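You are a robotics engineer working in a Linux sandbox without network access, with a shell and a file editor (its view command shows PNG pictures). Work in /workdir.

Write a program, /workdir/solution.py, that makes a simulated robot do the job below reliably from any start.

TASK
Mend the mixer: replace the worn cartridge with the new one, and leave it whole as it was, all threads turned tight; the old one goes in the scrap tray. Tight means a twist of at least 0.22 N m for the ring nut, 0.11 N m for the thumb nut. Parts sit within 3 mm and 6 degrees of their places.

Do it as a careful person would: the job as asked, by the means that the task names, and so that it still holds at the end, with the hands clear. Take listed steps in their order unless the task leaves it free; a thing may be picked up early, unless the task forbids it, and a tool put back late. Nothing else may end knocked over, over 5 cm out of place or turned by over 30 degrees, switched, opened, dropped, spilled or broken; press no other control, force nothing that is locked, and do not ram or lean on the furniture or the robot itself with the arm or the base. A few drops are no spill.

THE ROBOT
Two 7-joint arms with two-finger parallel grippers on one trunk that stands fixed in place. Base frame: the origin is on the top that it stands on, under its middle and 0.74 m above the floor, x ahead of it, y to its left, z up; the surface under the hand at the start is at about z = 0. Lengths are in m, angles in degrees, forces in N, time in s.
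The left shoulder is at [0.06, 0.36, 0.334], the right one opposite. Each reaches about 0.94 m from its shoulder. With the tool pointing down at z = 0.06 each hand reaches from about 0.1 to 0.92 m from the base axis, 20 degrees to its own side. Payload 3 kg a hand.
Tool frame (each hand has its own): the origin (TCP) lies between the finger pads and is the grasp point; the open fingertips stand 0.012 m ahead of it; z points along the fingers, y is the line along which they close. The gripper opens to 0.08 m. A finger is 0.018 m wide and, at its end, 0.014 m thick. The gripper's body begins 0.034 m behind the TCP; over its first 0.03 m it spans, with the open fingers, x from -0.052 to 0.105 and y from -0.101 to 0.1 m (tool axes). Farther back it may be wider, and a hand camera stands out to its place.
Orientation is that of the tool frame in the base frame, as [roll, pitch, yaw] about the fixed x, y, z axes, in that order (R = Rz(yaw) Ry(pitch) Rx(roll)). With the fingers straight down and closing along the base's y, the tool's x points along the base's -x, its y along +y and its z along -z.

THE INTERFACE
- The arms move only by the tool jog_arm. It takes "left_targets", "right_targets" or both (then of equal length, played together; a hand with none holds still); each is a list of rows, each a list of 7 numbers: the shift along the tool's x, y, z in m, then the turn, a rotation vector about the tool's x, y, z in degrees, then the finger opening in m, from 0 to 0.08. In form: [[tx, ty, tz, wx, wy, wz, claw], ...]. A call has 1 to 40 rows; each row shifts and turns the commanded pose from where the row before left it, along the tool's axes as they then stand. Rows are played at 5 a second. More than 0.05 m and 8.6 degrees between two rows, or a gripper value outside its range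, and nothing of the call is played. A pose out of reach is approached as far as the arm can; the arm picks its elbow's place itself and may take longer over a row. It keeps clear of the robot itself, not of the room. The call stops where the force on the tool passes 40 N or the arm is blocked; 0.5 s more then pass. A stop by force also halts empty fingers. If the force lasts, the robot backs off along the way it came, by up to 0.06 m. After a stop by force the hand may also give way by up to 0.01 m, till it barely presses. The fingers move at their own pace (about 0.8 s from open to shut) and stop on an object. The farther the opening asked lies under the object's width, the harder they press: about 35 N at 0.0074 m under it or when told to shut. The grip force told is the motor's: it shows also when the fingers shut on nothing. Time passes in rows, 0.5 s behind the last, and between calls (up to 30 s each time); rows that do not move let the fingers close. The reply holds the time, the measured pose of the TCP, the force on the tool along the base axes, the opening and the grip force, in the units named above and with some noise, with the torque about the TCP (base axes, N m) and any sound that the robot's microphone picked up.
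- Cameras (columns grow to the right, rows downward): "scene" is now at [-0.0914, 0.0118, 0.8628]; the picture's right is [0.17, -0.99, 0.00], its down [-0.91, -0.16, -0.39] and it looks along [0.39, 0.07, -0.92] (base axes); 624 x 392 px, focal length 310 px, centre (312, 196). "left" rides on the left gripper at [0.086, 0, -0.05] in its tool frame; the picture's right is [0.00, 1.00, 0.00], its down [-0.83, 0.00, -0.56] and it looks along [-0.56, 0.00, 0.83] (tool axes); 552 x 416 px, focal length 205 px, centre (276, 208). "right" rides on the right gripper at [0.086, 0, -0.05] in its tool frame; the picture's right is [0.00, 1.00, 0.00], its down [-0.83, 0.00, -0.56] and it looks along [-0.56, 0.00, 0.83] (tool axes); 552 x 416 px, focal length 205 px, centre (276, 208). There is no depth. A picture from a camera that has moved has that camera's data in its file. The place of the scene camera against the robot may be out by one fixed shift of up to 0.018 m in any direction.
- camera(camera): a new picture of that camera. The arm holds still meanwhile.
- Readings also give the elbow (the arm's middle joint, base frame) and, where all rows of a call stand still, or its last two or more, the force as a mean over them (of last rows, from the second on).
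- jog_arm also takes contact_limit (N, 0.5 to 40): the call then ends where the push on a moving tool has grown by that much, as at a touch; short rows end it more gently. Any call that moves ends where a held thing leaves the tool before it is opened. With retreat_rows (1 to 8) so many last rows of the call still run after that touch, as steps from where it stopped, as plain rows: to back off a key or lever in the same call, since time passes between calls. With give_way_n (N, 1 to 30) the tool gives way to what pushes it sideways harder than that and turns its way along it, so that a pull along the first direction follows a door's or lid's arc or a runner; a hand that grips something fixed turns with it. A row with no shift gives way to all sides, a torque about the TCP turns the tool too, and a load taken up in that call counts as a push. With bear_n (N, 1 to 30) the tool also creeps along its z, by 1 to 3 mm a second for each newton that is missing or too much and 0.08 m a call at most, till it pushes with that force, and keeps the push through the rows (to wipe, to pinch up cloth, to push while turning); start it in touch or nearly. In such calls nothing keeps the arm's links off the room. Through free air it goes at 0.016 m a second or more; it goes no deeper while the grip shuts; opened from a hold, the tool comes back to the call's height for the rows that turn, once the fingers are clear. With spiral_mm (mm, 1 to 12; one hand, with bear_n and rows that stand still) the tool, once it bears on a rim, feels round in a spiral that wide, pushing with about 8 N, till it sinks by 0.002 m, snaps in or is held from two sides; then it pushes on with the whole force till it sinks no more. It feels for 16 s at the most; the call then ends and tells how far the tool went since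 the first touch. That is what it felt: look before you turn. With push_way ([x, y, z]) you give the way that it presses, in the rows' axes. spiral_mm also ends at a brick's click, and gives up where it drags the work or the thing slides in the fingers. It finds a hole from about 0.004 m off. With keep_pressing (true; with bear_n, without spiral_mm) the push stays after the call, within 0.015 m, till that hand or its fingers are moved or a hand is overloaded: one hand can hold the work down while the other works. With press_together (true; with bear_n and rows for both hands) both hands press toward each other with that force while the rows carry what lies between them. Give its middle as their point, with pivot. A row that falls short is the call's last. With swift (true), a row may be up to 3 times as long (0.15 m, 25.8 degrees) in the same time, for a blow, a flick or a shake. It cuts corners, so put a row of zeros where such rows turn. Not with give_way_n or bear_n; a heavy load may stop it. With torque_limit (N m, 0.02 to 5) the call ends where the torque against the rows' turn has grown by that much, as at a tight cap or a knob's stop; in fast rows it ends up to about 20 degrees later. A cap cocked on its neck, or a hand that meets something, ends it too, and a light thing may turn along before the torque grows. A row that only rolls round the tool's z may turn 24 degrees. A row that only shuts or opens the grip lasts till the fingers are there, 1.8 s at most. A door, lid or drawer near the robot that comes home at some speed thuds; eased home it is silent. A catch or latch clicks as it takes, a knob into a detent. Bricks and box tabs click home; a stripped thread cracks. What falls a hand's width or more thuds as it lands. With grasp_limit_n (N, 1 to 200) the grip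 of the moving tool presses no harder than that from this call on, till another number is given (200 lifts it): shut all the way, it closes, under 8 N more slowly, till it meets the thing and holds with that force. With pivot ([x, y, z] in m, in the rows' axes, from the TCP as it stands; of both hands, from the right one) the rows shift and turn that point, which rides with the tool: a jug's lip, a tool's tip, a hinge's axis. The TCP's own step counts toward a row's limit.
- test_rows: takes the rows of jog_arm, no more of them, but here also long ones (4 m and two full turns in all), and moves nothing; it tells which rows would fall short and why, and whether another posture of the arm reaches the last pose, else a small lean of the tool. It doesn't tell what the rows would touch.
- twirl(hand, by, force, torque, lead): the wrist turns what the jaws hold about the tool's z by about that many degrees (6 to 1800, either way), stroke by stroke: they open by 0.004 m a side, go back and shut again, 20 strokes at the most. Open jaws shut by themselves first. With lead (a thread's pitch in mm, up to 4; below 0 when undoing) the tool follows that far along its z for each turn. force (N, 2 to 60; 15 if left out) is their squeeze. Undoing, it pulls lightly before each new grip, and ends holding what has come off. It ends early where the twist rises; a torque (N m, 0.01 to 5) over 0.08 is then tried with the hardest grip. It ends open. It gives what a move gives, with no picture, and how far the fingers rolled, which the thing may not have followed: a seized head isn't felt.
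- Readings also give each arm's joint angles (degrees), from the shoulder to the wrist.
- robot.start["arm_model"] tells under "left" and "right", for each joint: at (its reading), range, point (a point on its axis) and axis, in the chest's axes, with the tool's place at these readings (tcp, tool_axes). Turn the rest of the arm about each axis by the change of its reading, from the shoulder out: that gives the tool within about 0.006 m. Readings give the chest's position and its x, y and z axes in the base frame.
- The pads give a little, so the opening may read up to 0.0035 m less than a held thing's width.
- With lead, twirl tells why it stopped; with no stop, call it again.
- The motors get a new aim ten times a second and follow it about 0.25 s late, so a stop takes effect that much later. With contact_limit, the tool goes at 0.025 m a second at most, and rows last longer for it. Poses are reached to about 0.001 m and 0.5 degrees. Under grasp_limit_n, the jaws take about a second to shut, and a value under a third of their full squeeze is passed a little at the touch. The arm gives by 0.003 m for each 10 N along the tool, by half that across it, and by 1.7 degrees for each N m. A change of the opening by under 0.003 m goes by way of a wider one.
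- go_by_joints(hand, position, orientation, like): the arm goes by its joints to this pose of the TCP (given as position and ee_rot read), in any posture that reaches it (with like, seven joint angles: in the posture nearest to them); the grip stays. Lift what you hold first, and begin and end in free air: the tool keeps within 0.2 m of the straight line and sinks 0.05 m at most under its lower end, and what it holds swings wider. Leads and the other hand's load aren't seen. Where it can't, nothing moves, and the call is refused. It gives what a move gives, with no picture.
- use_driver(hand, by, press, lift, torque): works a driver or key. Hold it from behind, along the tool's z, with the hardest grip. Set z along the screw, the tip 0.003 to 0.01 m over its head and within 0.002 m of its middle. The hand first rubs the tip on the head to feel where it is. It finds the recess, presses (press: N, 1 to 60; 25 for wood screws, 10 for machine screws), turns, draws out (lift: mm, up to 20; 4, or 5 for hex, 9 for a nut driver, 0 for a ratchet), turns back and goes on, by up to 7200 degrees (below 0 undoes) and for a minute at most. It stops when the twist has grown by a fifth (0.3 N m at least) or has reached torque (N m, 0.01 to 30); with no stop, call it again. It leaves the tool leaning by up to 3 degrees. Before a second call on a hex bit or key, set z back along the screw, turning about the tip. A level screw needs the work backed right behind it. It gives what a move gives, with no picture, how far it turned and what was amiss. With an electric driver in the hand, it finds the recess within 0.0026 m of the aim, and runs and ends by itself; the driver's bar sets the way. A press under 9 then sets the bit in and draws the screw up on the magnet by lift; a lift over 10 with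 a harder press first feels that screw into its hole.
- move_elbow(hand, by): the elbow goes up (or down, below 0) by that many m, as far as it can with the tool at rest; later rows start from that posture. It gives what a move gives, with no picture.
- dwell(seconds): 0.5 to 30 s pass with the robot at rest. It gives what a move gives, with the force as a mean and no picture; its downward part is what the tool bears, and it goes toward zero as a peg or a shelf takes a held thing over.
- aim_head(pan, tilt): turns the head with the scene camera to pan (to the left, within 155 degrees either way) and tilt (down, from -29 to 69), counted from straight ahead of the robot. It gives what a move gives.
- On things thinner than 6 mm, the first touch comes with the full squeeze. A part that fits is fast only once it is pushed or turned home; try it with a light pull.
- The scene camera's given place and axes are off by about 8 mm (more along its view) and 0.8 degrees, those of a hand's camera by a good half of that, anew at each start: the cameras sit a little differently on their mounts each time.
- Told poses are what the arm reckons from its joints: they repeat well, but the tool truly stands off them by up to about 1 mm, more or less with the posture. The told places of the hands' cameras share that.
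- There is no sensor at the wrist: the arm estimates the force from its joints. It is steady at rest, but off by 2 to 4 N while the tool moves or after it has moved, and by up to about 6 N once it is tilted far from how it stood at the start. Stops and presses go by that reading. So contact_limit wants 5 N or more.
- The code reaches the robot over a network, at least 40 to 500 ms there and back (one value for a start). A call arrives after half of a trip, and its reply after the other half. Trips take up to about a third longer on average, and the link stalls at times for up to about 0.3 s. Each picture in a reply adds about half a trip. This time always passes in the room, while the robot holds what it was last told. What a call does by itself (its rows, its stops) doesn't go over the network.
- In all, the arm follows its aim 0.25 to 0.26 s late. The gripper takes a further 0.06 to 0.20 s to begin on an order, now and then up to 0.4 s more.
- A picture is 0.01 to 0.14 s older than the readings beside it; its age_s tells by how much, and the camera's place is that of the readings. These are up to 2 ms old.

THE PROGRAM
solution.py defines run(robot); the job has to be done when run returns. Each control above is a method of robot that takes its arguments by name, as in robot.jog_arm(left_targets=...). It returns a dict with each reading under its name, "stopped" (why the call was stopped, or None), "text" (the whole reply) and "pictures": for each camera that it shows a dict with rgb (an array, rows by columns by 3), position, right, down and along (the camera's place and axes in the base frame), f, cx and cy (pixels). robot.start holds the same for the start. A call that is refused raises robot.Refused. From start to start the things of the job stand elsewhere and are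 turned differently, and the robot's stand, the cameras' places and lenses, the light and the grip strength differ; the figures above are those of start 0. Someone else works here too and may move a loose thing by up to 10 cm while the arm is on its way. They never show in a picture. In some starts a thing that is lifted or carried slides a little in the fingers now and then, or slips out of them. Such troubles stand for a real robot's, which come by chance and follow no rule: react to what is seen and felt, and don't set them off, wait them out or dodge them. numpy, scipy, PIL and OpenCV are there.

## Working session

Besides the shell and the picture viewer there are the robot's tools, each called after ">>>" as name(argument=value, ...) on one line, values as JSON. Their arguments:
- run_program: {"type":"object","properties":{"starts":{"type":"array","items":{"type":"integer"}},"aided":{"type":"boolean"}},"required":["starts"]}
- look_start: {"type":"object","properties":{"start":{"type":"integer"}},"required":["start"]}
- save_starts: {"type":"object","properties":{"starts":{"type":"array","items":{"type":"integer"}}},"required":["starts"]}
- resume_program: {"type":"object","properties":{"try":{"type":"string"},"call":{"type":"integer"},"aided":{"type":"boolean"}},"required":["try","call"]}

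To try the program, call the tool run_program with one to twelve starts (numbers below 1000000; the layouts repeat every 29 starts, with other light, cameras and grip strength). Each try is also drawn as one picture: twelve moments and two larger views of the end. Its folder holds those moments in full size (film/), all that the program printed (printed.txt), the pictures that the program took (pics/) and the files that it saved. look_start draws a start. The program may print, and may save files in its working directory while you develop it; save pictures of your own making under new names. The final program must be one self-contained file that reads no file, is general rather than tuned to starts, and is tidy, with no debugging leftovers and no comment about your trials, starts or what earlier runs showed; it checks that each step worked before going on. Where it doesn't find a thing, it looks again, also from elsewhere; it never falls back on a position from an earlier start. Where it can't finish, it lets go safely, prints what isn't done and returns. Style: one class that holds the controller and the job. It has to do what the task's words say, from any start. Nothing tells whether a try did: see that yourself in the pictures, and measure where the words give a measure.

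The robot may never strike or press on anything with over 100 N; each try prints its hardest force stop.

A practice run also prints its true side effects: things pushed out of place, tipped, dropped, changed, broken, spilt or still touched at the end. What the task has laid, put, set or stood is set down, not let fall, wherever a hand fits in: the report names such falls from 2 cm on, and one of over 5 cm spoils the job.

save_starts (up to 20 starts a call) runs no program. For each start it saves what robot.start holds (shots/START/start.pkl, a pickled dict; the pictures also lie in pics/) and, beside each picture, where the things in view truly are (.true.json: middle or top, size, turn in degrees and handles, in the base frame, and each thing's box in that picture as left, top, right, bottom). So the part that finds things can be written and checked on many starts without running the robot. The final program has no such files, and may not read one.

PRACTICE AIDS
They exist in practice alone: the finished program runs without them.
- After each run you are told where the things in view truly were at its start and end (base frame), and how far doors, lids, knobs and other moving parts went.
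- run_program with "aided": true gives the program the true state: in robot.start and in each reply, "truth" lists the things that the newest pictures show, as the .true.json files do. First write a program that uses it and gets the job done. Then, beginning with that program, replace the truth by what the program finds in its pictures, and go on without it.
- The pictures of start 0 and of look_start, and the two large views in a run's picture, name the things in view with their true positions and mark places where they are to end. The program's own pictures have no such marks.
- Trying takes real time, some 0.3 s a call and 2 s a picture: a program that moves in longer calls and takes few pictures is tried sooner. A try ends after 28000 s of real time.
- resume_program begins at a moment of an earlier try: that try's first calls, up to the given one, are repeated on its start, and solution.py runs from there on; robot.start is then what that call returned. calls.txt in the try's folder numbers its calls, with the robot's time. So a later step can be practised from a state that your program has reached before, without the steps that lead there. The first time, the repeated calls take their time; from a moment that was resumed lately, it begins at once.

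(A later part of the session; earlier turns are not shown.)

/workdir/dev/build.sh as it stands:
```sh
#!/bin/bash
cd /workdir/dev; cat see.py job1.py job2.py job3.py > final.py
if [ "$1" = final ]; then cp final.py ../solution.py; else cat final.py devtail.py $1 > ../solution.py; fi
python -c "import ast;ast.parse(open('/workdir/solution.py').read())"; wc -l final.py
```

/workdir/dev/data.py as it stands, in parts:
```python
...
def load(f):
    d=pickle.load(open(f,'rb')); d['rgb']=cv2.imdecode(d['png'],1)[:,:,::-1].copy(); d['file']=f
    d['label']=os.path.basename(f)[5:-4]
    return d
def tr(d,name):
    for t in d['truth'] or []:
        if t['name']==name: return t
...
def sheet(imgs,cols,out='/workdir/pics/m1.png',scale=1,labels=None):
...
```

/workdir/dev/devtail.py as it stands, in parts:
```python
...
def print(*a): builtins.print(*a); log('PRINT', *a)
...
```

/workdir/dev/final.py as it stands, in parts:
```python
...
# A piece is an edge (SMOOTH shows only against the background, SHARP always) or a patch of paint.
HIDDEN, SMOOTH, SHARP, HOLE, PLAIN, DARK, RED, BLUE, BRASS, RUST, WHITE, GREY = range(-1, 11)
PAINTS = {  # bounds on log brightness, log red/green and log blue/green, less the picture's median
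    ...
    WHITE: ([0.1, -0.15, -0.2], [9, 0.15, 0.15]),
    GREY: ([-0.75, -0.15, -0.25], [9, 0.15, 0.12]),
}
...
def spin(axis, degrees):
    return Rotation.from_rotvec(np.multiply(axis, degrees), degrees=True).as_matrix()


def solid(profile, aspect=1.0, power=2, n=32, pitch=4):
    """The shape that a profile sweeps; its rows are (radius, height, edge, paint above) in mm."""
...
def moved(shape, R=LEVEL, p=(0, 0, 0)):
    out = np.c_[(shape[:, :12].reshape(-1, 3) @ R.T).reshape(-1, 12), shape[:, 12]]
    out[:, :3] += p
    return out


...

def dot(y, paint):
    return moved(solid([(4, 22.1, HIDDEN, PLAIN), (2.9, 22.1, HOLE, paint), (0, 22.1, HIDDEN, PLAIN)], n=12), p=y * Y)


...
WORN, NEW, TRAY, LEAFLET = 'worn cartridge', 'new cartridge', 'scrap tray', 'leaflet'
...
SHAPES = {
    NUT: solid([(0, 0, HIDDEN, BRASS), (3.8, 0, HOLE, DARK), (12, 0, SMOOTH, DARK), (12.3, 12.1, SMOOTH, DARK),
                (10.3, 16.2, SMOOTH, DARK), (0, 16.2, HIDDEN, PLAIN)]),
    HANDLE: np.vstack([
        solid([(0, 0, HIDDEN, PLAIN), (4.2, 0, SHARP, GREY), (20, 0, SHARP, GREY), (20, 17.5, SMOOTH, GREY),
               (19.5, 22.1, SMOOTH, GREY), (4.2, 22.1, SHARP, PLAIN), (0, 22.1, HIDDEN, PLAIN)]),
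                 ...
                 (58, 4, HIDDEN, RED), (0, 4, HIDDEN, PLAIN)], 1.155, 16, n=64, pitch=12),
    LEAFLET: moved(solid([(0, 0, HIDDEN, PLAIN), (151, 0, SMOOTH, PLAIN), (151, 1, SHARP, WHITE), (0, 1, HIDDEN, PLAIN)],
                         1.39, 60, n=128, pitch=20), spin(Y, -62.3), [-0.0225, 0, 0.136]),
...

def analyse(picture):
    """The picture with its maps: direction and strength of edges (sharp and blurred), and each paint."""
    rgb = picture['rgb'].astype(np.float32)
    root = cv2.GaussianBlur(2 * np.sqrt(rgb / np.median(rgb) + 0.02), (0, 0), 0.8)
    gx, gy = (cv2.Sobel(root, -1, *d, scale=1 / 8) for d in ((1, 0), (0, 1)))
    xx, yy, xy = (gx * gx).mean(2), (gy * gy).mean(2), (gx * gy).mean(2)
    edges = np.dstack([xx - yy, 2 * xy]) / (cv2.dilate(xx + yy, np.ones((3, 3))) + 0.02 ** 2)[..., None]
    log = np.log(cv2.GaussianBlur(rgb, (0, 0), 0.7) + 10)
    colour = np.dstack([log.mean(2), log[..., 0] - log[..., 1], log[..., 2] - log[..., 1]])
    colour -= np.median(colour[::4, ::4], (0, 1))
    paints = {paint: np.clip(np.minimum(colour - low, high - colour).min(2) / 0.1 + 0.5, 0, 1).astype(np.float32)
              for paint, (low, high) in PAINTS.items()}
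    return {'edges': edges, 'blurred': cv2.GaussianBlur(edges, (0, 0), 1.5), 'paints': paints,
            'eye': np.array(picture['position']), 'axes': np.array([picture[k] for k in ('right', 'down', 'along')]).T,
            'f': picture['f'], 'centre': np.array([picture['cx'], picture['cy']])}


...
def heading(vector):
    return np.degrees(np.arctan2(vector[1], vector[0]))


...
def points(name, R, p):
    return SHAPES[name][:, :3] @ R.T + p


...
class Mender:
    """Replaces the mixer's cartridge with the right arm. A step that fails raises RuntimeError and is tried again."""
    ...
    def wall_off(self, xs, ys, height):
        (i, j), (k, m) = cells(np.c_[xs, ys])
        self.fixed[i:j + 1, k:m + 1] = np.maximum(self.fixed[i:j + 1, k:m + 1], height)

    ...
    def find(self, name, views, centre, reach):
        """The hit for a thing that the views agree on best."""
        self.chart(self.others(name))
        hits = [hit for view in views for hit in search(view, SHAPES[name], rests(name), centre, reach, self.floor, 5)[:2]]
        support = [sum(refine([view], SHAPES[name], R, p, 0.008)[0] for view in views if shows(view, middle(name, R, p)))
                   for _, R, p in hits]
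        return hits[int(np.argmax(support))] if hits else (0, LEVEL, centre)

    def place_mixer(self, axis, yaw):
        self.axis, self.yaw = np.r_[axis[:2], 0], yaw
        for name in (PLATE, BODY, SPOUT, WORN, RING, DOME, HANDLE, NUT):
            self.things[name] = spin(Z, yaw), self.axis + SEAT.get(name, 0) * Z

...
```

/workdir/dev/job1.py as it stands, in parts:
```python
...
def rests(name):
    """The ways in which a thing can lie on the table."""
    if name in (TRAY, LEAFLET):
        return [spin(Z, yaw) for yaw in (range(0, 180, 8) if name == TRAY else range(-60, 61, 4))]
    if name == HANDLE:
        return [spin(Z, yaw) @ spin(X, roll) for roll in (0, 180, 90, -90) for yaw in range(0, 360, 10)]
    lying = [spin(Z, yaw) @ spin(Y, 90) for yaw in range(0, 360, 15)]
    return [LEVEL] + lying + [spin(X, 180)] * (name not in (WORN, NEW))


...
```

```bash
cd /workdir/runs; for d in 036_start25 036_start1; do echo "== $d"; grep -E 'tighten|twirl|torque_limit' $d/log.txt | sed -E 's/F=\[[^]]*\]//; s/TRUE rel.*yaw [-0-9.]+//' | cut -c1-230; done; cat 036_start1/printed.txt | tail -5; python - <<'E'
import sys; sys.path.insert(0,'/workdir/dev')
from data import *
for f in sorted(glob.glob('/workdir/runs/036_start1/v*.pkl')):
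    d=load(f); t=tr(d,'leaflet'); n=tr(d,'thumb nut')
    print(os.path.basename(f), d['read']['time_s'], d['read']['right_position'], t and (t.get('centre',t.get('top')),t.get('yaw')), n and n.get('centre'))
E
```

```text
== 036_start25
    > twirl {'by': -840, 'force': 30, 'lead': -1.0} t=150.5 [  0.2726   0.2299   0.1819 119.4     -0.1   ]  gap=0.0383 -840.0   
    > twirl {'by': -840, 'force': 30, 'lead': -1.0} t=175.0 [  0.2721   0.2299   0.1857 289.4998  -0.1   ]  gap=0.0243 -350.0   it has come off its thread and is still held
    > twirl {'by': -840, 'force': 30, 'lead': -1.5} t=381.3 [  0.2726   0.2298   0.1438 120.1052  -0.3   ]  gap=0.0605 -840.0   
    > twirl {'by': -840, 'force': 30, 'lead': -1.5} t=408.8 [  0.273    0.2288   0.146  290.1      0.7   ]  gap=0.04 -350.0   it has come off its thread and is still held
  tighten ring nut t=596.5
    > twirl {'by': 900, 'force': 25, 'torque': 0.36, 'lead': 1.5} t=664.9 [  0.2734   0.2296   0.1401 200.0014   0.4   ]  gap=0.0608 521.0   
    > jog_arm {'torque_limit': 0.36} t=683.8 [ 0.2737  0.23    0.1399 35.4003 -0.1   ]  gap=0.0394    
    > jog_arm {'torque_limit': 0.36} t=700.3 [ 0.2734  0.2297  0.14   35.1993  0.2   ]  gap=0.0394    
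    > jog_arm {'torque_limit': 0.36} t=719.0 [ 0.2734  0.2297  0.1398 35.2    -0.    ]  gap=0.0389    
    > jog_arm {'torque_limit': 0.36} t=735.5 [ 0.2735  0.2299  0.1397 35.3007 -0.2   ]  gap=0.0394    
    > jog_arm {'torque_limit': 0.36} t=752.0 [ 0.2733  0.2297  0.1398 35.0993  0.2   ]  gap=0.0394    
    > jog_arm {'torque_limit': 0.36} t=767.2 [ 0.2733  0.2298  0.1404 34.9     0.    ]  gap=0.0383    
    > jog_arm {'torque_limit': 0.36} t=784.1 [ 0.2735  0.2298  0.1398 35.3     0.1   ]  gap=0.0392    
    > jog_arm {'torque_limit': 0.36} t=794.0 [  0.2728   0.2297   0.1401 108.1998   0.1   ]  gap=0.0392    stopped in row 4 (right hand): the torque grew by the amount asked
    > jog_arm {'torque_limit': 0.36} t=800.1 [  0.2728   0.2298   0.14   111.6      0.1   ]  gap=0.0394    stopped in row 3 (right hand): the torque grew by the amount asked
    > jog_arm {'torque_limit': 0.36} t=808.7 [  0.2728   0.2299   0.14   107.8003   0.2   ]  gap=0.0389    stopped in row 5 (right hand): the torque grew by the amount asked
    = tighten -> None  cpu 0.2
  tighten thumb nut t=972.6
    > twirl {'by': 900, 'force': 20, 'torque': 0.22, 'lead': 1.0} t=1034.1 [ 0.2725  0.2297  0.1796 -0.501   0.1   ]  gap=0.0383 900.0   
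    > jog_arm {'torque_limit': 0.22} t=1055.2 [ 0.2726  0.2298  0.1795 35.1007  0.1   ]  gap=0.0238    
    > jog_arm {'torque_limit': 0.22} t=1069.2 [ 0.2726  0.2302  0.18   92.6016 -0.3   ]  gap=0.0238    stopped in row 12 (right hand): the torque grew by the amount asked
    > jog_arm {'torque_limit': 0.22} t=1081.3 [ 0.2727  0.2298  0.1797 69.8991  0.1   ]  gap=0.024    stopped in row 24 (right hand): the torque grew by the amount asked
    > jog_arm {'torque_limit': 0.22} t=1092.6 [ 0.2727  0.2298  0.1799 75.399   0.3   ]  gap=0.0235    stopped in row 22 (right hand): the torque grew by the amount asked
    = tighten -> None  cpu 0.1
== 036_start1
    > twirl {'by': -840, 'force': 30, 'lead': -1.0} t=134.6 [  0.3717   0.0799   0.1814 118.9      0.    ]  gap=0.0382 -840.0   
    > twirl {'by': -840, 'force': 30, 'lead': -1.0} t=156.8 [  0.3718   0.0807   0.1856 278.8997   0.2   ]  gap=0.0243 -340.0   it has come off its thread and is still held
    > twirl {'by': -840, 'force': 30, 'lead': -1.5} t=332.8 [  0.3718   0.0802   0.1438 119.3976  -0.2   ]  gap=0.0604 -840.0   
    > twirl {'by': -840, 'force': 30, 'lead': -1.5} t=356.1 [  0.3718   0.0793   0.1464 279.4993   0.2   ]  gap=0.0398 -340.0   it has come off its thread and is still held
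  tighten ring nut t=483.8
    > twirl {'by': 900, 'force': 25, 'torque': 0.36, 'lead': 1.5} t=554.9 [ 0.3718  0.08    0.1415 -0.8005 -0.1   ]  gap=0.0595 900.0   
    > jog_arm {'torque_limit': 0.36} t=570.7 [ 0.3724  0.0801  0.1397 19.7003 -0.2   ]  gap=0.0395    
    > jog_arm {'torque_limit': 0.36} t=585.6 [ 0.3728  0.0803  0.1403 19.5    -0.2   ]  gap=0.0384    
    > jog_arm {'torque_limit': 0.36} t=597.5 [ 0.372   0.0798  0.1402 73.8    -0.1   ]  gap=0.0393    stopped in row 14 (right hand): the torque grew by the amount asked
    > jog_arm {'torque_limit': 0.36} t=603.1 [ 0.372   0.0801  0.1402 97.9     0.    ]  gap=0.0394    stopped in row 3 (right hand): the torque grew by the amount asked
    > jog_arm {'torque_limit': 0.36} t=608.4 [ 0.372   0.0803  0.1402 98.      0.    ]  gap=0.0394    stopped in row 3 (right hand): the torque grew by the amount asked
    = tighten -> None  cpu 0.1
  tighten thumb nut t=760.0
    > twirl {'by': 900, 'force': 20, 'torque': 0.22, 'lead': 1.0} t=819.3 [ 0.3717  0.0798  0.1805 -0.4995  0.3   ]  gap=0.0379 900.0   
    > jog_arm {'torque_limit': 0.22} t=835.5 [ 0.3725  0.0801  0.18   20.0995  0.3   ]  gap=0.024    
    > jog_arm {'torque_limit': 0.22} t=850.2 [ 0.3726  0.0801  0.1792 19.7     0.    ]  gap=0.0238    
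    > jog_arm {'torque_limit': 0.22} t=856.6 [ 0.3718  0.0804  0.1791 96.9002 -0.1   ]  gap=0.0241    stopped in row 3 (right hand): the torque grew by the amount asked
    > jog_arm {'torque_limit': 0.22} t=861.1 [ 0.3718  0.0804  0.1794 96.3003 -0.1   ]  gap=0.024    stopped in row 3 (right hand): the torque grew by the amount asked
    > jog_arm {'torque_limit': 0.22} t=867.2 [ 0.372   0.0806  0.1792 85.2003 -0.2   ]  gap=0.024    stopped in row 9 (right hand): the torque grew by the amount asked
    = tighten -> None  cpu 0.1
Trouble: the thumb nut is no longer where it was.
The mixer is mended.
t 885.2 pictures 45 lowest elbow (0.5239, 0.058, -0.0939) cpu 32
v001_survey_None.pkl 8.1 [0.2998, -0.1003, 0.3592] None [0.372, 0.08, 0.174]
v002_survey_None.pkl 11.5 [0.2999, 0.1004, 0.3603] ([0.538, 0.189, 0.133], -83.0) [0.372, 0.08, 0.174]
v003_survey_None.pkl 18.0 [0.2201, 0.0503, 0.36] ([0.538, 0.189, 0.133], -83.0) [0.372, 0.08, 0.174]
v004_survey_None.pkl 28.5 [0.3725, 0.083, 0.2699] ([0.538, 0.189, 0.133], -83.0) [0.372, 0.08, 0.174]
v005_survey_None.pkl 30.6 [0.3725, 0.083, 0.2165] ([0.538, 0.189, 0.133], -83.0) [0.372, 0.08, 0.174]
v006_survey_None.pkl 36.1 [0.372, 0.0833, 0.2199] ([0.538, 0.189, 0.133], -83.0) [0.372, 0.08, 0.174]
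v007_survey_None.pkl 41.4 [0.3723, 0.0831, 0.216] ([0.538, 0.189, 0.133], -83.0) [0.372, 0.08, 0.174]
v008_survey_None.pkl 43.6 [0.372, 0.083, 0.2704] ([0.538, 0.189, 0.133], -83.0) [0.372, 0.08, 0.174]
v009_setdown_thumbnut.pkl 167.0 [0.5396, -0.3597, 0.0605] None [0.539, -0.36, 0.058]
v010_setdown_thumbnut.pkl 175.7 [0.54, -0.36, 0.0603] None [0.539, -0.36, 0.009]
v011_setdown_handle.pkl 206.3 [0.5699, -0.2401, 0.0608] ([0.538, 0.189, 0.133], -83.0) [0.539, -0.36, 0.009]
v012_setdown_handle.pkl 214.9 [0.5697, -0.2405, 0.0598] ([0.538, 0.189, 0.133], -83.0) [0.539, -0.36, 0.009]
v013_setdown_domecover.pkl 242.2 [0.3901, -0.0595, 0.0817] ([0.538, 0.189, 0.133], -83.0) [0.539, -0.36, 0.009]
v014_setdown_domecover.pkl 248.9 [0.3899, -0.0595, 0.0813] ([0.538, 0.189, 0.133], -83.0) [0.539, -0.36, 0.009]
v015_setdown_ringnut.pkl 367.5 [0.48, -0.0595, 0.0735] ([0.556, 0.188, 0.133], -78.0) [0.539, -0.36, 0.009]
v016_setdown_ringnut.pkl 375.5 [0.4806, -0.0602, 0.0738] ([0.569, 0.191, 0.133], -75.0) [0.539, -0.36, 0.009]
v017_locate_scraptray.pkl 381.2 [0.4045, -0.1989, 0.2196] ([0.569, 0.191, 0.133], -75.0) [0.539, -0.36, 0.009]
v018_setdown_worncartridge.pkl 409.6 [0.4084, -0.2013, 0.1069] ([0.569, 0.191, 0.133], -75.0) [0.539, -0.36, 0.009]
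v019_setdown_worncartridge.pkl 418.7 [0.409, -0.2009, 0.1072] ([0.569, 0.191, 0.133], -75.0) [0.539, -0.36, 0.009]
v020_locate_newcartridge.pkl 425.0 [0.3138, 0.1864, 0.2201] ([0.569, 0.191, 0.133], -75.0) [0.539, -0.36, 0.009]
v021_pick_newcartridge.pkl 430.0 [0.3135, 0.1858, 0.1135] ([0.569, 0.191, 0.133], -75.0) [0.539, -0.36, 0.009]
v022_puton_newcartridge.pkl 446.2 [0.3716, 0.0803, 0.1846] ([0.569, 0.191, 0.133], -75.0) [0.539, -0.36, 0.009]
v023_seated_newcartridge.pkl 454.9 [0.372, 0.0799, 0.2235] ([0.569, 0.191, 0.133], -75.0) [0.539, -0.36, 0.009]
v024_locate_ringnut.pkl 459.2 [0.4801, -0.0599, 0.2199] ([0.569, 0.191, 0.133], -75.0) [0.539, -0.36, 0.009]
v025_pick_ringnut.pkl 463.4 [0.4798, -0.0596, 0.0733] ([0.569, 0.191, 0.133], -75.0) [0.539, -0.36, 0.009]
v026_puton_ringnut.pkl 477.8 [0.3723, 0.0807, 0.2128] ([0.569, 0.191, 0.133], -75.0) [0.539, -0.36, 0.009]
v027_seated_ringnut.pkl 614.3 [0.3719, 0.0804, 0.2218] ([0.569, 0.191, 0.133], -75.0) [0.539, -0.36, 0.009]
v028_locate_domecover.pkl 619.3 [0.3905, -0.0588, 0.2208] ([0.569, 0.191, 0.133], -75.0) [0.539, -0.36, 0.009]
v029_pick_domecover.pkl 626.5 [0.3887, -0.0594, 0.0803] ([0.569, 0.191, 0.133], -75.0) [0.539, -0.36, 0.009]
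v030_puton_domecover.pkl 642.3 [0.3719, 0.0808, 0.2202] ([0.569, 0.191, 0.133], -75.0) [0.539, -0.36, 0.009]
v031_seated_domecover.pkl 655.0 [0.372, 0.0802, 0.21] ([0.569, 0.191, 0.133], -75.0) [0.539, -0.36, 0.009]
v032_locate_handle.pkl 661.7 [0.5467, -0.2529, 0.2203] None [0.539, -0.36, 0.009]
v033_pick_handle.pkl 666.9 [0.5692, -0.2402, 0.0612] ([0.569, 0.191, 0.133], -75.0) [0.539, -0.36, 0.009]
v034_puton_handle.pkl 686.7 [0.3714, 0.0799, 0.1989] ([0.569, 0.191, 0.133], -75.0) [0.539, -0.36, 0.009]
v035_seated_handle.pkl 701.2 [0.3722, 0.0794, 0.2157] ([0.569, 0.191, 0.133], -75.0) [0.539, -0.36, 0.009]
v036_locate_thumbnut.pkl 708.5 [0.5395, -0.3586, 0.2205] None [0.539, -0.36, 0.009]
v037_pick_thumbnut.pkl 713.6 [0.5391, -0.3593, 0.0597] None [0.524, -0.306, 0.009]
v038_locate_thumbnut.pkl 719.2 [0.5376, -0.3593, 0.2195] None [0.524, -0.306, 0.009]
v039_examine_thumbnut.pkl 724.3 [0.5241, -0.3051, 0.1095] None [0.524, -0.306, 0.009]
v040_examine_thumbnut.pkl 729.2 [0.5243, -0.3057, 0.1099] None [0.524, -0.306, 0.009]
v041_pick_thumbnut.pkl 737.2 [0.5246, -0.3052, 0.0598] None [0.524, -0.306, 0.009]
v042_puton_thumbnut.pkl 757.7 [0.3717, 0.0804, 0.199] ([0.569, 0.191, 0.133], -75.0) [0.371, 0.08, 0.193]
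v043_seated_thumbnut.pkl 872.0 [0.3719, 0.0806, 0.2324] ([0.569, 0.191, 0.133], -75.0) [0.372, 0.08, 0.174]
v044_locate_scraptray.pkl 877.1 [0.4084, -0.201, 0.2199] ([0.569, 0.191, 0.133], -75.0) [0.372, 0.08, 0.174]
v045_locate_worncartridge.pkl 878.9 [0.4095, -0.2008, 0.22] ([0.569, 0.191, 0.133], -75.0) [0.372, 0.08, 0.174]
```

```bash
cd /workdir/dev; grep -n -E 'leaflet|set_down|picture 1[3-7]' ../runs/036_start1/log.txt | head -30 | cut -c1-250; python - <<'E'
import sys; sys.path.insert(0,'/workdir/dev')
from data import *
import final as F
for r in sorted(glob.glob('/workdir/runs/036_*')):
    fs=sorted(glob.glob(r+'/v*.pkl')); ds=[load(f) for f in fs[:12]]
    t=[tr(d,'leaflet') for d in ds if tr(d,'leaflet')][0]
    R,p=ds[-1]['state']['things']['leaflet']; P=F.points('leaflet',R,p)
    print(r[-8:], t.get('centre',t.get('top')), t['yaw'], t.get('size'), 'est', ((P.min(0)+P.max(0))/2).round(3), round(F.heading(R[:,0])-90), ds[-1]['state']['axis'].round(3))
E
```

```text
6:  = find leaflet [3: view view] [0.612 0.083 0.   ] 0.2800 -> (0.28 lean 0 [ 0.667   0.1876 -0.0023])  cpu 4.8
23:  set_down t=160.2
32:    = set_down -> None  cpu 0.9
40:  set_down t=199.0
49:    = set_down -> None  cpu 1.0
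57:  set_down t=236.0
59:    picture 13 at [ 0.39  -0.06   0.082 60.3   -0.1  ]
63:    picture 14 at [ 0.39  -0.06   0.081 59.9    0.2  ]
66:    = set_down -> None  cpu 0.9
75:  set_down t=360.4
77:    picture 15 at [  0.48   -0.06    0.074 210.     -0.2  ]
81:    picture 16 at [  0.481  -0.06    0.074 210.      0.   ]
84:    = set_down -> None  cpu 1.5
88:    picture 17 at [  0.404  -0.199   0.22  210.      0.1  ]
97:  set_down t=402.5
106:    = set_down -> None  cpu 2.1
6_start1 [0.538, 0.189, 0.133] -83.0 [0.42, 0.193, 0.265] est [0.644 0.188 0.134] -91 [0.372 0.08  0.   ]
_start16 [0.599, 0.026, 0.133] -96.0 [0.42, 0.193, 0.265] est [0.557 0.023 0.134] -95 [0.322 0.13  0.   ]
_start19 [0.472, 0.297, 0.133] -95.0 [0.42, 0.193, 0.265] est [0.443 0.294 0.134] -94 [0.272 0.181 0.   ]
_start20 [0.551, 0.172, 0.133] -104.0 [0.42, 0.193, 0.265] est [0.527 0.178 0.134] -104 [0.322 0.179 0.   ]
_start21 [0.572, 0.165, 0.133] -85.0 [0.42, 0.193, 0.265] est [0.547 0.157 0.134] -85 [0.372 0.13  0.   ]
_start23 [0.589, 0.333, 0.133] -81.0 [0.42, 0.193, 0.265] est [0.557 0.329 0.134] -85 [0.372 0.179 0.   ]
_start24 [0.584, 0.023, 0.133] -92.0 [0.42, 0.193, 0.265] est [0.559 0.029 0.134] -92 [0.322 0.03  0.   ]
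_start25 [0.529, 0.222, 0.133] -98.0 [0.42, 0.193, 0.265] est [0.511 0.226 0.134] -97 [0.273 0.23  0.   ]
_start28 [0.561, 0.175, 0.133] -92.0 [0.42, 0.193, 0.265] est [0.537 0.176 0.134] -93 [0.371 0.179 0.   ]
6_start3 [0.553, 0.307, 0.133] -102.0 [0.42, 0.193, 0.265] est [0.528 0.307 0.134] -102 [0.322 0.179 0.   ]
6_start5 [0.6, 0.193, 0.133] -92.0 [0.42, 0.193, 0.265] est [0.579 0.191 0.134] -92 [0.371 0.179 0.   ]
6_start6 [0.645, 0.169, 0.133] -93.0 [0.42, 0.193, 0.265] est [0.64  0.162 0.134] -93 [0.371 0.08  0.   ]
```

```bash
cd /workdir/dev; python - <<'E'
import sys; sys.path.insert(0,'/workdir/dev')
from data import *
ims=[]
for r in ('1','6','16'):
    fs=sorted(glob.glob(f'/workdir/runs/036_start{r}/v*.pkl'))
    ims+=[load(f)['rgb'][::-1,::-1] for f in fs[:3]]
sheet(ims,3)
E
grep -h 'find leaflet' ../runs/036_*/log.txt | cut -c1-150
```

```text
  = find leaflet [3: view view] [0.612 0.083 0.   ] 0.2800 -> (0.28 lean 0 [ 0.667   0.1876 -0.0023])  cpu 4.8
  = find leaflet [3: view view] [0.5631 0.1236 0.    ] 0.2800 -> (0.37 lean 0 [ 0.5803  0.0207 -0.0023])  cpu 4.6
  = find leaflet [3: view view] [0.5133 0.1845 0.    ] 0.2800 -> (0.35 lean 0 [ 0.4657  0.2924 -0.0023])  cpu 4.9
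  = find leaflet [3: view view] [0.5627 0.1788 0.    ] 0.2800 -> (0.44 lean 0 [ 0.5496  0.1728 -0.0023])  cpu 4.4
  = find leaflet [3: view view] [0.6104 0.1253 0.    ] 0.2800 -> (0.58 lean 0 [ 0.5698  0.1588 -0.0023])  cpu 4.9
  = find leaflet [3: view view] [0.6068 0.1753 0.    ] 0.2800 -> (0.34 lean 0 [ 0.5798  0.3311 -0.0023])  cpu 4.6
  = find leaflet [3: view view] [0.5625 0.0225 0.    ] 0.2800 -> (0.58 lean 0 [ 0.582   0.0277 -0.0023])  cpu 4.7
  = find leaflet [3: view view] [0.5163 0.2307 0.    ] 0.2800 -> (0.52 lean 0 [ 0.5334  0.2233 -0.0023])  cpu 4.7
  = find leaflet [3: view view] [0.611  0.1781 0.    ] 0.2800 -> (0.47 lean 0 [ 0.5595  0.1745 -0.0023])  cpu 4.3
  = find leaflet [3: view view] [0.5617 0.1819 0.    ] 0.2800 -> (0.47 lean 0 [ 0.5502  0.3027 -0.0023])  cpu 4.7
  = find leaflet [3: view view] [0.6136 0.1791 0.    ] 0.2800 -> (0.56 lean 0 [ 0.6017  0.1909 -0.0023])  cpu 4.3
  = find leaflet [3: view view] [0.6129 0.0792 0.    ] 0.2800 -> (0.48 lean 0 [ 0.6627  0.1612 -0.0023])  cpu 4.9
```

View /workdir/pics/m1.png

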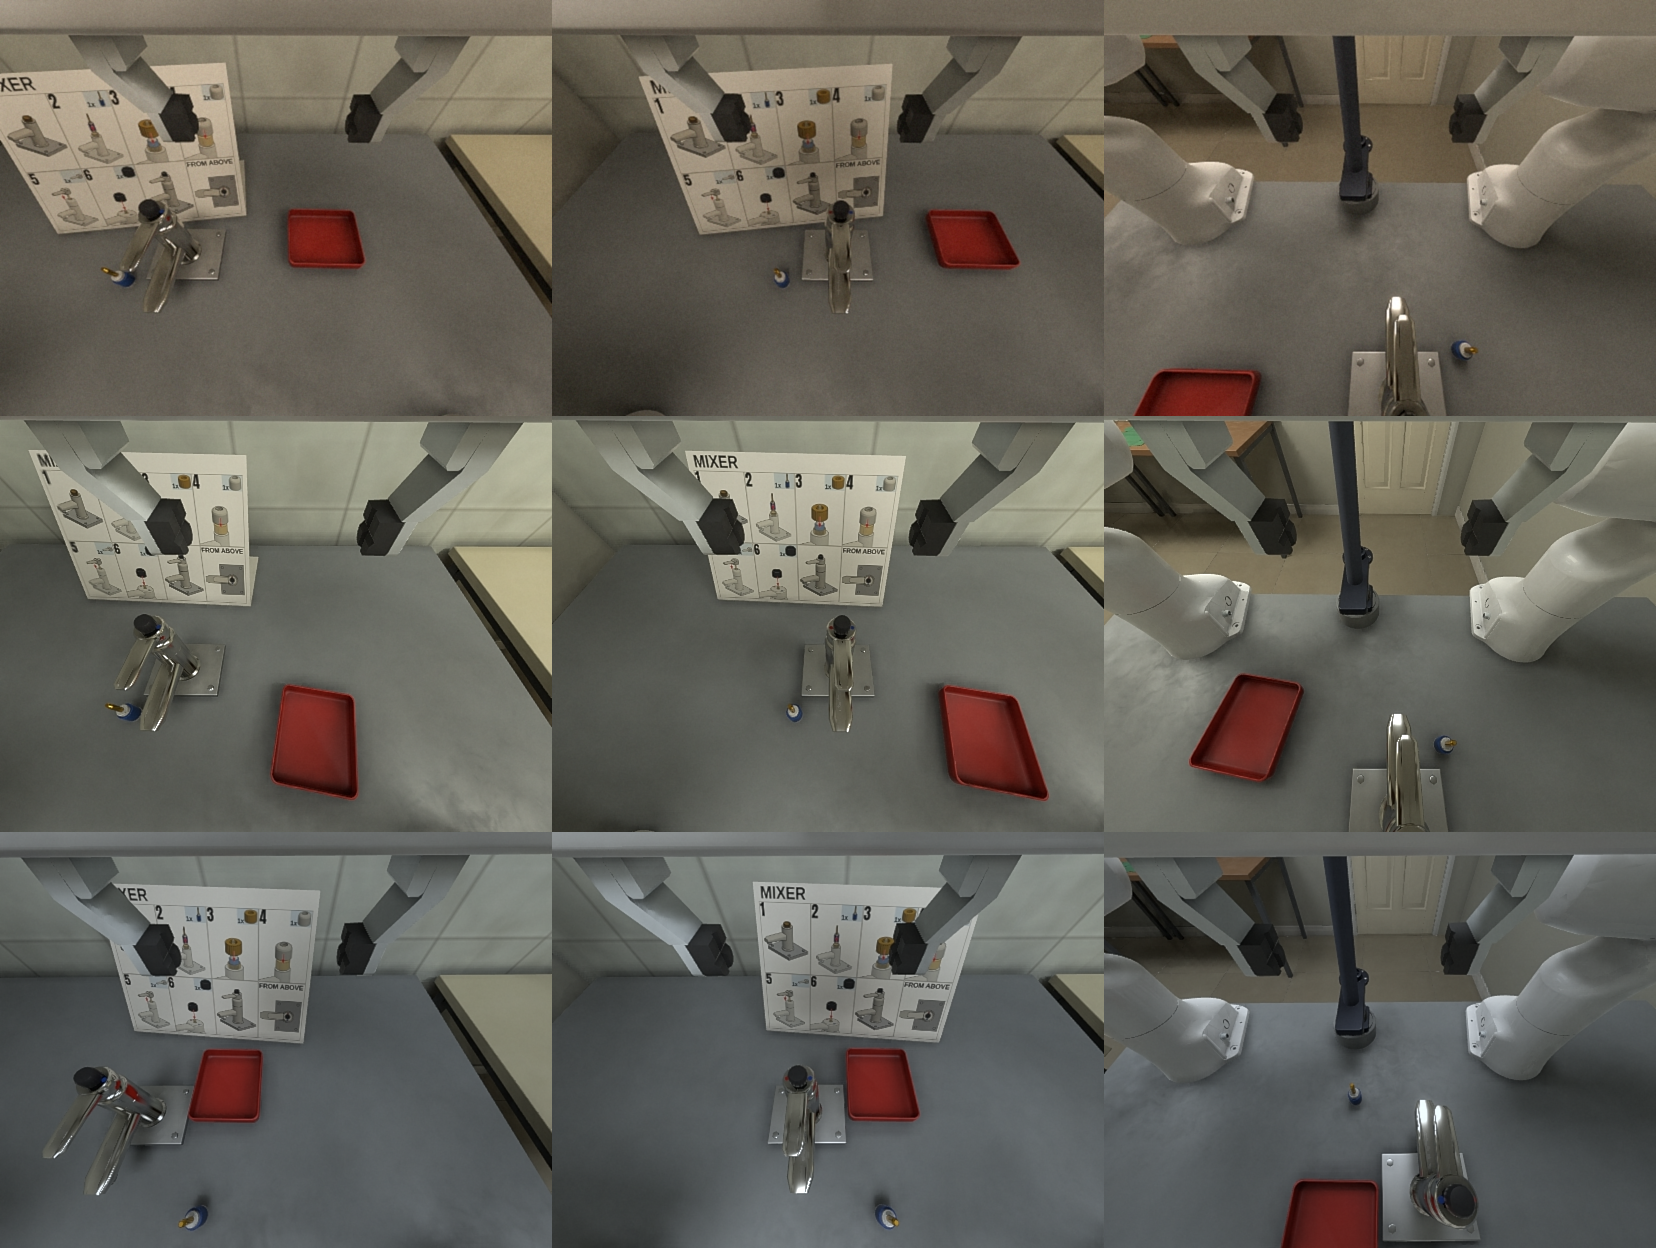

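```bash
cd /workdir/dev; nproc; ls ../runs | sed 's/_.*//' | uniq -c | tr '\n' ' '; cat > t_leaf.py <<'E'
import sys; sys.path.insert(0,'/workdir/dev')
from data import *
import final as F
from multiprocessing import Pool
cv2.setNumThreads(1)
class Rb: start={}
def one(r):
    fs=sorted(glob.glob(r+'/v*.pkl'))[:12]; ds=[load(f) for f in fs]
    ts=[tr(d,'leaflet') for d in ds if tr(d,'leaflet')]; n=tr(ds[1],'thumb nut')
    if not ts or not n or abs(ds[0]['read']['right_position'][2]-0.36)>0.01: return None
    t=ts[0]; j=F.Mender(Rb); j.place_mixer(np.array(n['centre']),0)
    for xs, ys, height in F.ROBOT: j.wall_off(xs, ys, height)
    views=[F.analyse(d) for d in ds[:3]]
    import time; t0=time.process_time()
    s,R,p=j.find(F.LEAFLET, views, j.axis+0.24*F.X, 0.28)
    return r[-11:], round(s,2), ((p-t.get('centre',t.get('top')))[:2]*1000).round(), round(F.heading(R[:,0])-90-t['yaw']), round(time.process_time()-t0,1)
rs=[r for r in sorted(glob.glob('/workdir/runs/0[23]*')) if glob.glob(r+'/v003_survey*')]
with Pool(4) as P:
    for x in P.imap(one,rs):
        if x: print(*x)
E
python t_leaf.py
```

```text
2
      1 002       1 004       1 005       1 006       1 007       1 008       1 009       1 010       1 011       1 012       1 013       1 014       1 015       1 016       1 017       1 018       1 019       2 020       2 021       4 022      12 023      12 024      12 025       1 026       1 027       8 028       2 029       1 030       1 031       1 032       1 033       1 034       1 035      12 036 /029_start0 0.36 [-13. -13.] -1 3.8
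/029_start8 0.38 [ 18. -11.] 1 3.7
/036_start1 0.27 [131.  -0.] -7 3.8
036_start16 0.37 [-19.  -5.] 1 3.7
036_start19 0.36 [-6. -5.] 1 4.0
036_start20 0.44 [-1.  1.] 0 3.7
036_start21 0.54 [-2. -5.] 0 3.8
036_start23 0.35 [-10.  -3.] -4 3.5
036_start24 0.52 [-2.  4.] 0 4.0
036_start25 0.52 [4. 1.] 1 4.0
036_start28 0.47 [-1. -1.] -1 3.8
/036_start3 0.47 [-3. -4.] 0 3.8
/036_start5 0.55 [ 3. -2.] 1 3.3
/036_start6 0.48 [18. -8.] 0 3.5
```

```bash
cd /workdir/dev; python - <<'E'
import sys; sys.path.insert(0,'/workdir/dev')
from data import *
for r in ('023_*','024_*','025_*','028_*'):
    r=sorted(glob.glob('/workdir/runs/'+r))[0]
    for f in sorted(glob.glob(r+'/v*.pkl'))[:5]:
        d=load(f); print(f[14:], d['read']['right_position'], d['read']['right_ee_rot'], bool(d['truth']))
E
python - <<'E'
import re
s=open('/workdir/dev/see.py').read()
s=s.replace("RUST, WHITE, GREY = range(-1, 11)","RUST, WHITE, DULL, GREY = range(-1, 12)")
s=s.replace("""    GREY: ([-0.75""","""    DULL: ([-9, -9, -9], [0.2, 9, 9]),
    GREY: ([-0.75""")
old=s[s.index("    LEAFLET: moved(solid"):s.index("}\n\n\ndef analyse")]
new='''    LEAFLET: np.vstack([moved(card(151, 210, SHARP, WHITE), spin(Y, -62.3), [-0.0225, 0, 0.136]),
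                        moved(card(12, 190, HIDDEN, DULL), p=-0.125 * X)]),  # with the bare table before it
'''
s=s.replace(old,new)
s=s.replace('''def dot(y, paint):''','''def card(x, y, edge, paint):
    return solid([(0, 0, HIDDEN, PLAIN), (x, 0, SMOOTH, PLAIN), (x, 1, edge, paint), (0, 1, HIDDEN, PLAIN)], y / x, 60, 128, 20)


def dot(y, paint):''')
open('/workdir/dev/see.py','w').write(s)
E
./build.sh; python -c "
import final as F, numpy as np
S=F.SHAPES['leaflet']; print(np.unique(S[:,12],return_counts=True))"
```

```text
023_start10/v001_over1.pkl [0.3004, -0.1002, 0.3598] [-180.0, 0.2, -180.0] True
023_start10/v002_over2.pkl [0.3, 0.1008, 0.3607] [-179.8, 0.0, 180.0] True
023_start10/v003_over3.pkl [0.2202, 0.0504, 0.3598] [-180.0, 0.0, 0.1] True
023_start10/v004_cal180.pkl [0.3721, 0.1802, 0.2701] [179.9, 0.0, -0.1] True
023_start10/v005_cal180.pkl [0.3718, 0.1798, 0.2099] [-180.0, 0.0, -0.1] True
024_start14/v001_over1.pkl [0.3001, -0.1003, 0.359] [-180.0, 0.2, 179.9] True
024_start14/v002_over2.pkl [0.3003, 0.1008, 0.3591] [-179.8, 0.0, 179.9] True
024_start14/v003_over3.pkl [0.2201, 0.0503, 0.3593] [-179.9, -0.1, 0.1] True
024_start14/v004_cal180.pkl [0.3226, 0.1303, 0.2693] [180.0, 0.0, -0.1] True
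024_start14/v005_cal180.pkl [0.3221, 0.1306, 0.2095] [-179.9, -0.1, -0.1] True
028_start0/v001_over1.pkl [0.2996, -0.1001, 0.3596] [-180.0, 0.1, 180.0] True
028_start0/v002_over2.pkl [0.2996, 0.1005, 0.3603] [-179.8, 0.0, -180.0] True
028_start0/v003_over3.pkl [0.2197, 0.05, 0.3596] [179.9, 0.1, 0.3] True
028_start0/v004_cal180.pkl [0.3216, 0.1297, 0.2698] [179.9, 0.1, 0.0] True
028_start0/v005_cal180.pkl [0.3215, 0.1302, 0.2097] [179.9, 0.1, 0.0] True
1022 final.py
(array([ 0.,  1.,  3.,  9., 10.]), array([ 512,  128, 1408, 1024,  128]))
```

```bash
cd /workdir/dev; python - <<'E'
s=open('/workdir/dev/see.py').read()
old=s[s.index("def card("):s.index("def dot(")]
new='''def card(x, y, edge, paint):
    return solid([(0, 0, HIDDEN, PLAIN), (x, 0, min(edge, SMOOTH), PLAIN), (x, 1, edge, paint), (0, 1, HIDDEN, PLAIN)],
                 y / x, 60, 128, x / 7.5)


'''
s=s.replace(old,new)
open('/workdir/dev/see.py','w').write(s)
s=open('/workdir/dev/t_leaf.py').read()
s=s.replace("if glob.glob(r+'/v003_survey*')]","if glob.glob(r+'/v003_survey*')+glob.glob(r+'/v003_over3*')]").replace('Pool(4)','Pool(2)')
open('/workdir/dev/t_leaf.py','w').write(s)
E
sed -i 's/range(-60, 61, 4)/range(-40, 41, 2)/' job1.py; ./build.sh; python t_leaf.py
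```

```text
1023 final.pymultiprocessing.pool.RemoteTraceback: 
"""
Traceback (most recent call last):
  File "/workdir/dev/t_leaf.py", line 10, in one
    if not ts or not n or abs(ds[0]['read']['right_position'][2]-0.36)>0.01: return None
                              ~~~~~~~~~~~~~^^^^^^^^^^^^^^^^^^
KeyError: 'right_position'
"""

The above exception was the direct cause of the following exception:

Traceback (most recent call last):
  File "/workdir/dev/t_leaf.py", line 19, in <module>
    for x in P.imap(one,rs):
             ~~~~~~^^^^^^^^
KeyError: 'right_position'
```

```bash
cd /workdir/dev; sed -i "s/ or abs(ds\[0\]\['read'\]\['right_position'\]\[2\]-0.36)>0.01//" t_leaf.py; python t_leaf.py | column -c 200
```

```text
bash: column: command not found
Exception ignored on flushing sys.stdout:
BrokenPipeError: [Errno 32] Broken pipe
```

```bash
cd /workdir/dev; python t_leaf.py | paste - - -
```

```text
/020_start1 0.27 [-21. -21.] -1 8.0	/020_start8 0.42 [16.  5.] 0 8.3	/021_start1 0.27 [-21. -21.] -1 8.3
/021_start8 0.42 [16.  5.] 0 8.7	/022_start1 0.27 [-21. -21.] -1 8.0	022_start25 0.49 [2. 2.] 0 9.4
/022_start3 0.49 [-4. -5.] -1 8.8	/022_start8 0.42 [16.  5.] 0 8.5	023_start10 0.51 [-0.  3.] 1 7.7
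023_start11 0.56 [ 2. -4.] 1 8.7	023_start12 0.45 [-9. -2.] 0 7.7	023_start13 0.59 [-1. -6.] 1 8.6
/023_start2 0.53 [ 2. -3.] 0 8.6	023_start20 0.53 [-3.  1.] 0 8.6	023_start28 0.43 [-6. -3.] -2 7.9
/023_start4 0.58 [ 3. -4.] 0 9.0	/023_start5 0.66 [ 1. -1.] 1 8.1	/023_start6 0.44 [ 4. -2.] 0 8.1
/023_start7 0.63 [ 2. -3.] 1 8.4	/023_start9 0.45 [ 4. -8.] 0 9.0	024_start14 0.33 [-23.  10.] 0 9.1
024_start15 0.59 [ 1. -3.] -1 8.1	024_start16 0.36 [-23.  13.] 2 9.3	024_start17 0.39 [-13.   2.] -2 8.0
024_start18 0.28 [-10. -17.] -3 8.1	024_start19 0.38 [-12.  -4.] 0 10.3	024_start21 0.43 [-4. -5.] 0 8.4
024_start22 0.42 [-6. -5.] -3 8.2	024_start23 0.34 [-9. -1.] -5 7.9	024_start24 0.42 [-5.  5.] -1 9.3
024_start26 0.63 [0. 1.] 0 8.5	024_start27 0.48 [-5. -2.] 0 8.2	/028_start0 0.39 [-20.  -9.] -2 9.3
028_start10 0.51 [-0.  2.] 1 8.8	028_start12 0.43 [-9. -1.] 1 8.2	/028_start2 0.53 [ 2. -2.] 0 8.8
/028_start4 0.63 [ 4. -6.] 0 9.0	/028_start6 0.44 [ 4. -2.] 0 8.8	/028_start7 0.62 [ 2. -2.] 1 8.6
/028_start9 0.45 [ 4. -8.] 0 9.3	/029_start0 0.37 [-17. -15.] -2 9.2	/029_start8 0.42 [15.  5.] 0 8.8
/036_start1 0.31 [-24.  -7.] -1 8.0	036_start16 0.37 [-22.  13.] 1 9.4	036_start19 0.39 [-13.  -4.] 1 10.0
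036_start20 0.55 [-4. -2.] 0 9.7	036_start21 0.45 [-4. -5.] 0 8.7	036_start23 0.34 [-9. -1.] -5 8.2
036_start24 0.41 [-5.  6.] -1 9.5	036_start25 0.47 [ 0. -2.] 0 10.0	036_start28 0.44 [-6. -2.] -2 8.2
/036_start3 0.48 [-4. -5.] -1 9.4	/036_start5 0.62 [ 0. -2.] 0 8.0	/036_start6 0.42 [ 5. -2.] 0 9.0
```

```bash
cd /workdir/dev; grep -n -E 'worn' ../runs/036_start6/log.txt | sed -n 1,30p | cut -c1-220; ls ../runs/036_start6/ | grep -E 'v0(1[6-9]|2[0-4])'
```

```text
86:remove worn cartridge t=379.4
99:  take_off worn cartridge t=396.9
109:    locate worn cartridge t=432.2
111:      = candidates worn cartridge view [ 0.255  -0.1767  0.0505] 0.1600 -> [12: (0.41 lean 0 [ 0.2552 -0.1769  0.004 ]) (0.41 lean 0 [ 0.2553 -0.1769  0.004 ])]  cpu 0.6
112:      examine worn cartridge lean 0 [ 0.2552 -0.1769  0.004 ] t=436.5
115:        = candidates worn cartridge view [ 0.2552 -0.1769  0.0405] 0.0300 -> [10: (0.08 lean 0 [ 0.2554 -0.1768  0.004 ]) (0.02 lean 90 [ 0.2542 -0.1658  0.0163])]  cpu 0.2
116:        = candidates worn cartridge view [ 0.2552 -0.1769  0.0405] 0.0300 -> [12: (0.34 lean 0 [ 0.255  -0.1772  0.004 ]) (0.18 lean 90 [ 0.2621 -0.1752  0.0163])]  cpu 0.2
119:      = candidates worn cartridge view [ 0.255  -0.1767  0.0505] 0.2000 -> [12: (0.26 lean 0 [ 0.2549 -0.1772  0.004 ]) (0.13 lean 90 [ 0.2644 -0.17    0.0163])]  cpu 0.8
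121:      = candidates worn cartridge view [ 0.255  -0.1767  0.0505] 0.2800 -> [12: (0.34 lean 0 [ 0.2547 -0.1776  0.004 ]) (0.34 lean 0 [ 0.2548 -0.1776  0.004 ])]  cpu 0.9
123:      = candidates worn cartridge view [ 0.255  -0.1767  0.0505] 0.2800 -> [12: (0.37 lean 0 [ 0.2552 -0.1774  0.004 ]) (0.37 lean 0 [ 0.2552 -0.1774  0.004 ])]  cpu 0.9
125:      = candidates worn cartridge view [ 0.2  -0.15  0.02] 0.2400 -> [12: (0.41 lean 0 [ 0.2547 -0.1767  0.004 ]) (0.06 lean 90 [ 0.2627 -0.2053  0.0163])]  cpu 0.6
127:      = candidates worn cartridge view [ 0.45 -0.15  0.02] 0.2400 -> [12: (0.02 lean 90 [ 0.6088 -0.0894  0.0123]) (0.02 lean 90 [ 0.6071 -0.1045  0.0123])]  cpu 0.9
129:      = candidates worn cartridge view [ 0.2  -0.45  0.02] 0.2400 -> [12: (0.07 lean 90 [ 0.3266 -0.6155  0.0123]) (0.07 lean 90 [ 0.3265 -0.6155  0.0123])]  cpu 0.6
131:      = candidates worn cartridge view [0.2  0.15 0.02] 0.2400 -> [13: (0.01 lean 11 [0.3625 0.0798 0.1014]) (0.01 lean 90 [0.424  0.1251 0.0123])]  cpu 0.8
133:      = candidates worn cartridge view [ 0.45 -0.45  0.02] 0.2400 -> [12: (0.06 lean 90 [ 0.4576 -0.6111  0.0123]) (0.06 lean 90 [ 0.4581 -0.6098  0.0123])]  cpu 0.8
135:      = candidates worn cartridge view [0.45 0.15 0.02] 0.2400 -> [13: (0.20 lean 3 [0.3742 0.0822 0.1053]) (0.02 lean 90 [0.4158 0.1036 0.0123])]  cpu 0.9
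136:      examine worn cartridge lean 3 [0.3742 0.0822 0.1053] t=512.3
139:        = candidates worn cartridge view [0.3723 0.0821 0.1418] 0.0300 -> [13: (0.09 lean 9 [0.3688 0.0798 0.0928]) (0.02 lean 90 [0.3852 0.1522 0.0246])]  cpu 0.2
140:        = candidates worn cartridge view [0.3723 0.0821 0.1418] 0.0300 -> [13: (0.08 lean 2 [0.3771 0.0777 0.0941]) (0.02 lean 90 [0.3365 0.0541 0.0123])]  cpu 0.2
143:      = candidates worn cartridge view [0.2  0.4  0.02] 0.2400 -> [0: ]  cpu 0.6
145:      = candidates worn cartridge view [0.45 0.4  0.02] 0.2400 -> [0: ]  cpu 0.7
147:      = candidates worn cartridge view [ 0.2  -0.15  0.02] 0.2400 -> [12: (0.29 lean 0 [ 0.2554 -0.1771  0.004 ]) (0.08 lean 90 [ 0.2571 -0.1738  0.0163])]  cpu 0.7
149:      = candidates worn cartridge view [ 0.45 -0.15  0.02] 0.2400 -> [12: (0.27 lean 0 [ 0.2558 -0.177   0.004 ]) (0.24 lean 90 [ 0.2664 -0.1738  0.0163])]  cpu 0.8
150:      examine worn cartridge lean 90 [ 0.2664 -0.1738  0.0163] t=548.8
153:        = candidates worn cartridge view [ 0.2312 -0.1834  0.0163] 0.0300 -> [4: (0.02 lean 90 [ 0.2494 -0.1761  0.0163]) (0.02 lean 0 [ 0.2533 -0.1777  0.004 ])]  cpu 0.1
154:        = candidates worn cartridge view [ 0.2312 -0.1834  0.0163] 0.0300 -> [12: (0.40 lean 0 [ 0.2552 -0.177   0.004 ]) (0.16 lean 90 [ 0.2553 -0.1659  0.0163])]  cpu 0.2
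157:      = candidates worn cartridge view [ 0.2  -0.45  0.02] 0.2400 -> [0: ]  cpu 0.5
159:      = candidates worn cartridge view [0.2  0.15 0.02] 0.2400 -> [13: (0.09 lean 5 [0.3703 0.0835 0.0927]) (0.02 lean 90 [ 0.3856 -0.0084  0.0246])]  cpu 0.8
161:      = candidates worn cartridge view [ 0.45 -0.45  0.02] 0.2400 -> [12: (0.14 lean 90 [ 0.4271 -0.6152  0.0123]) (0.13 lean 90 [ 0.4205 -0.617   0.0123])]  cpu 0.8
163:      = candidates worn cartridge view [0.45 0.15 0.02] 0.2400 -> [13: (0.09 lean 4 [0.3755 0.0801 0.0895]) (0.03 lean 0 [ 0.5716 -0.0936 -0.    ])]  cpu 0.9
v016_setdown_ringnut.pkl
v017_locate_scraptray.pkl
v018_examine_scraptray.pkl
v019_examine_scraptray.pkl
v020_setdown_worncartridge.pkl
v021_locate_worncartridge.pkl
v022_examine_worncartridge.pkl
v023_examine_worncartridge.pkl
v024_locate_worncartridge.pkl
```

```bash
cd /workdir/dev; sed -n 86,112p ../runs/036_start6/log.txt | cut -c1-220; python - <<'E'
import sys; sys.path.insert(0,'/workdir/dev')
from data import *
import final as F
ims=[]
for k in ('021','022','023'):
    d=load(glob.glob(f'/workdir/runs/036_start6/v{k}*')[0]); v=F.analyse(d)
    ims+=[d['rgb'][::-1,::-1],(v['paints'][F.RUST][::-1,::-1]*255).astype(np.uint8),(v['paints'][F.BRASS][::-1,::-1]*255).astype(np.uint8)]
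sheet(ims,3)
E
```

```text
remove worn cartridge t=379.4
  locate scrap tray t=379.4
    picture 17 at [ 0.326 -0.089  0.221 89.999 -0.3  ]
        refine (0.34 lean 0 [ 0.2516 -0.1711  0.    ]) moved [ 1.8 -4.8  0. ] turn -0.5
    = recheck scrap tray view -> False ERR [-1.2  1.7 10.2] tilt None/0 cpu 0.0
    = candidates scrap tray view [ 0.2498 -0.1663  0.0192] 0.1600 -> [12: (0.40 lean 0 [ 0.254  -0.1558  0.    ]) (0.40 lean 0 [ 0.2539 -0.1559  0.    ])]  cpu 0.6
    examine scrap tray lean 0 [ 0.254  -0.1558  0.    ] t=385.9
      picture 18 at [ 0.322 -0.084  0.21  90.    -0.3  ]
      picture 19 at [  0.322  -0.085   0.21  209.8     0.   ]
      = candidates scrap tray view [ 0.254  -0.1558  0.0092] 0.0300 -> [12: (0.33 lean 0 [ 0.2539 -0.1547  0.    ]) (0.33 lean 0 [ 0.254  -0.1546  0.    ])]  cpu 0.2
      = candidates scrap tray view [ 0.254  -0.1558  0.0092] 0.0300 -> [12: (0.67 lean 0 [ 0.2542 -0.1667  0.    ]) (0.66 lean 0 [ 0.2542 -0.1667  0.    ])]  cpu 0.2
      = examine -> True ERR [ 2.1  0.9 10.2] tilt None/0 cpu 1.2
    = locate -> None ERR [ 2.1  0.9 10.2] tilt None/0 cpu 2.0
  take_off worn cartridge t=396.9
    > jog_arm {'contact_limit': 8} t=411.1 [ 0.3712  0.0805  0.1502 -0.0995 -0.3   ] F=[-0.1, -3.7, 1.5] gap=0.034    
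    = feel_down 0.1500 8 -> 0.0002  cpu 0.0
    = take_off -> None  cpu 0.0
  set_down t=416.6
    = spots 0 -> [1022: [ 0.2679 -0.1696  0.063  30.     15.    ] [ 0.2556 -0.1523  0.063  30.     15.    ]]  cpu 0.5
    picture 20 at [ 0.268 -0.17   0.108 30.1   14.9  ]
    = refresh view -> False  cpu 0.1
    > jog_arm {'contact_limit': 5} t=427.7 [ 0.2675 -0.1695  0.061  30.     14.8   ] F=[2.8, -0.5, 3.2] gap=0.0071  TRUE rel [ -3.5  -2.5 -16. ] tilt 15 yaw -60.0  stopped in row 8 (right hand): TOUCH
    = feel_down 0.0630 5 0.0100 -> -0.0020  cpu 0.0
    locate worn cartridge t=432.2
      picture 21 at [ 0.336 -0.1    0.22  30.1   -0.4  ]
      = candidates worn cartridge view [ 0.255  -0.1767  0.0505] 0.1600 -> [12: (0.41 lean 0 [ 0.2552 -0.1769  0.004 ]) (0.41 lean 0 [ 0.2553 -0.1769  0.004 ])]  cpu 0.6
      examine worn cartridge lean 0 [ 0.2552 -0.1769  0.004 ] t=436.5
```

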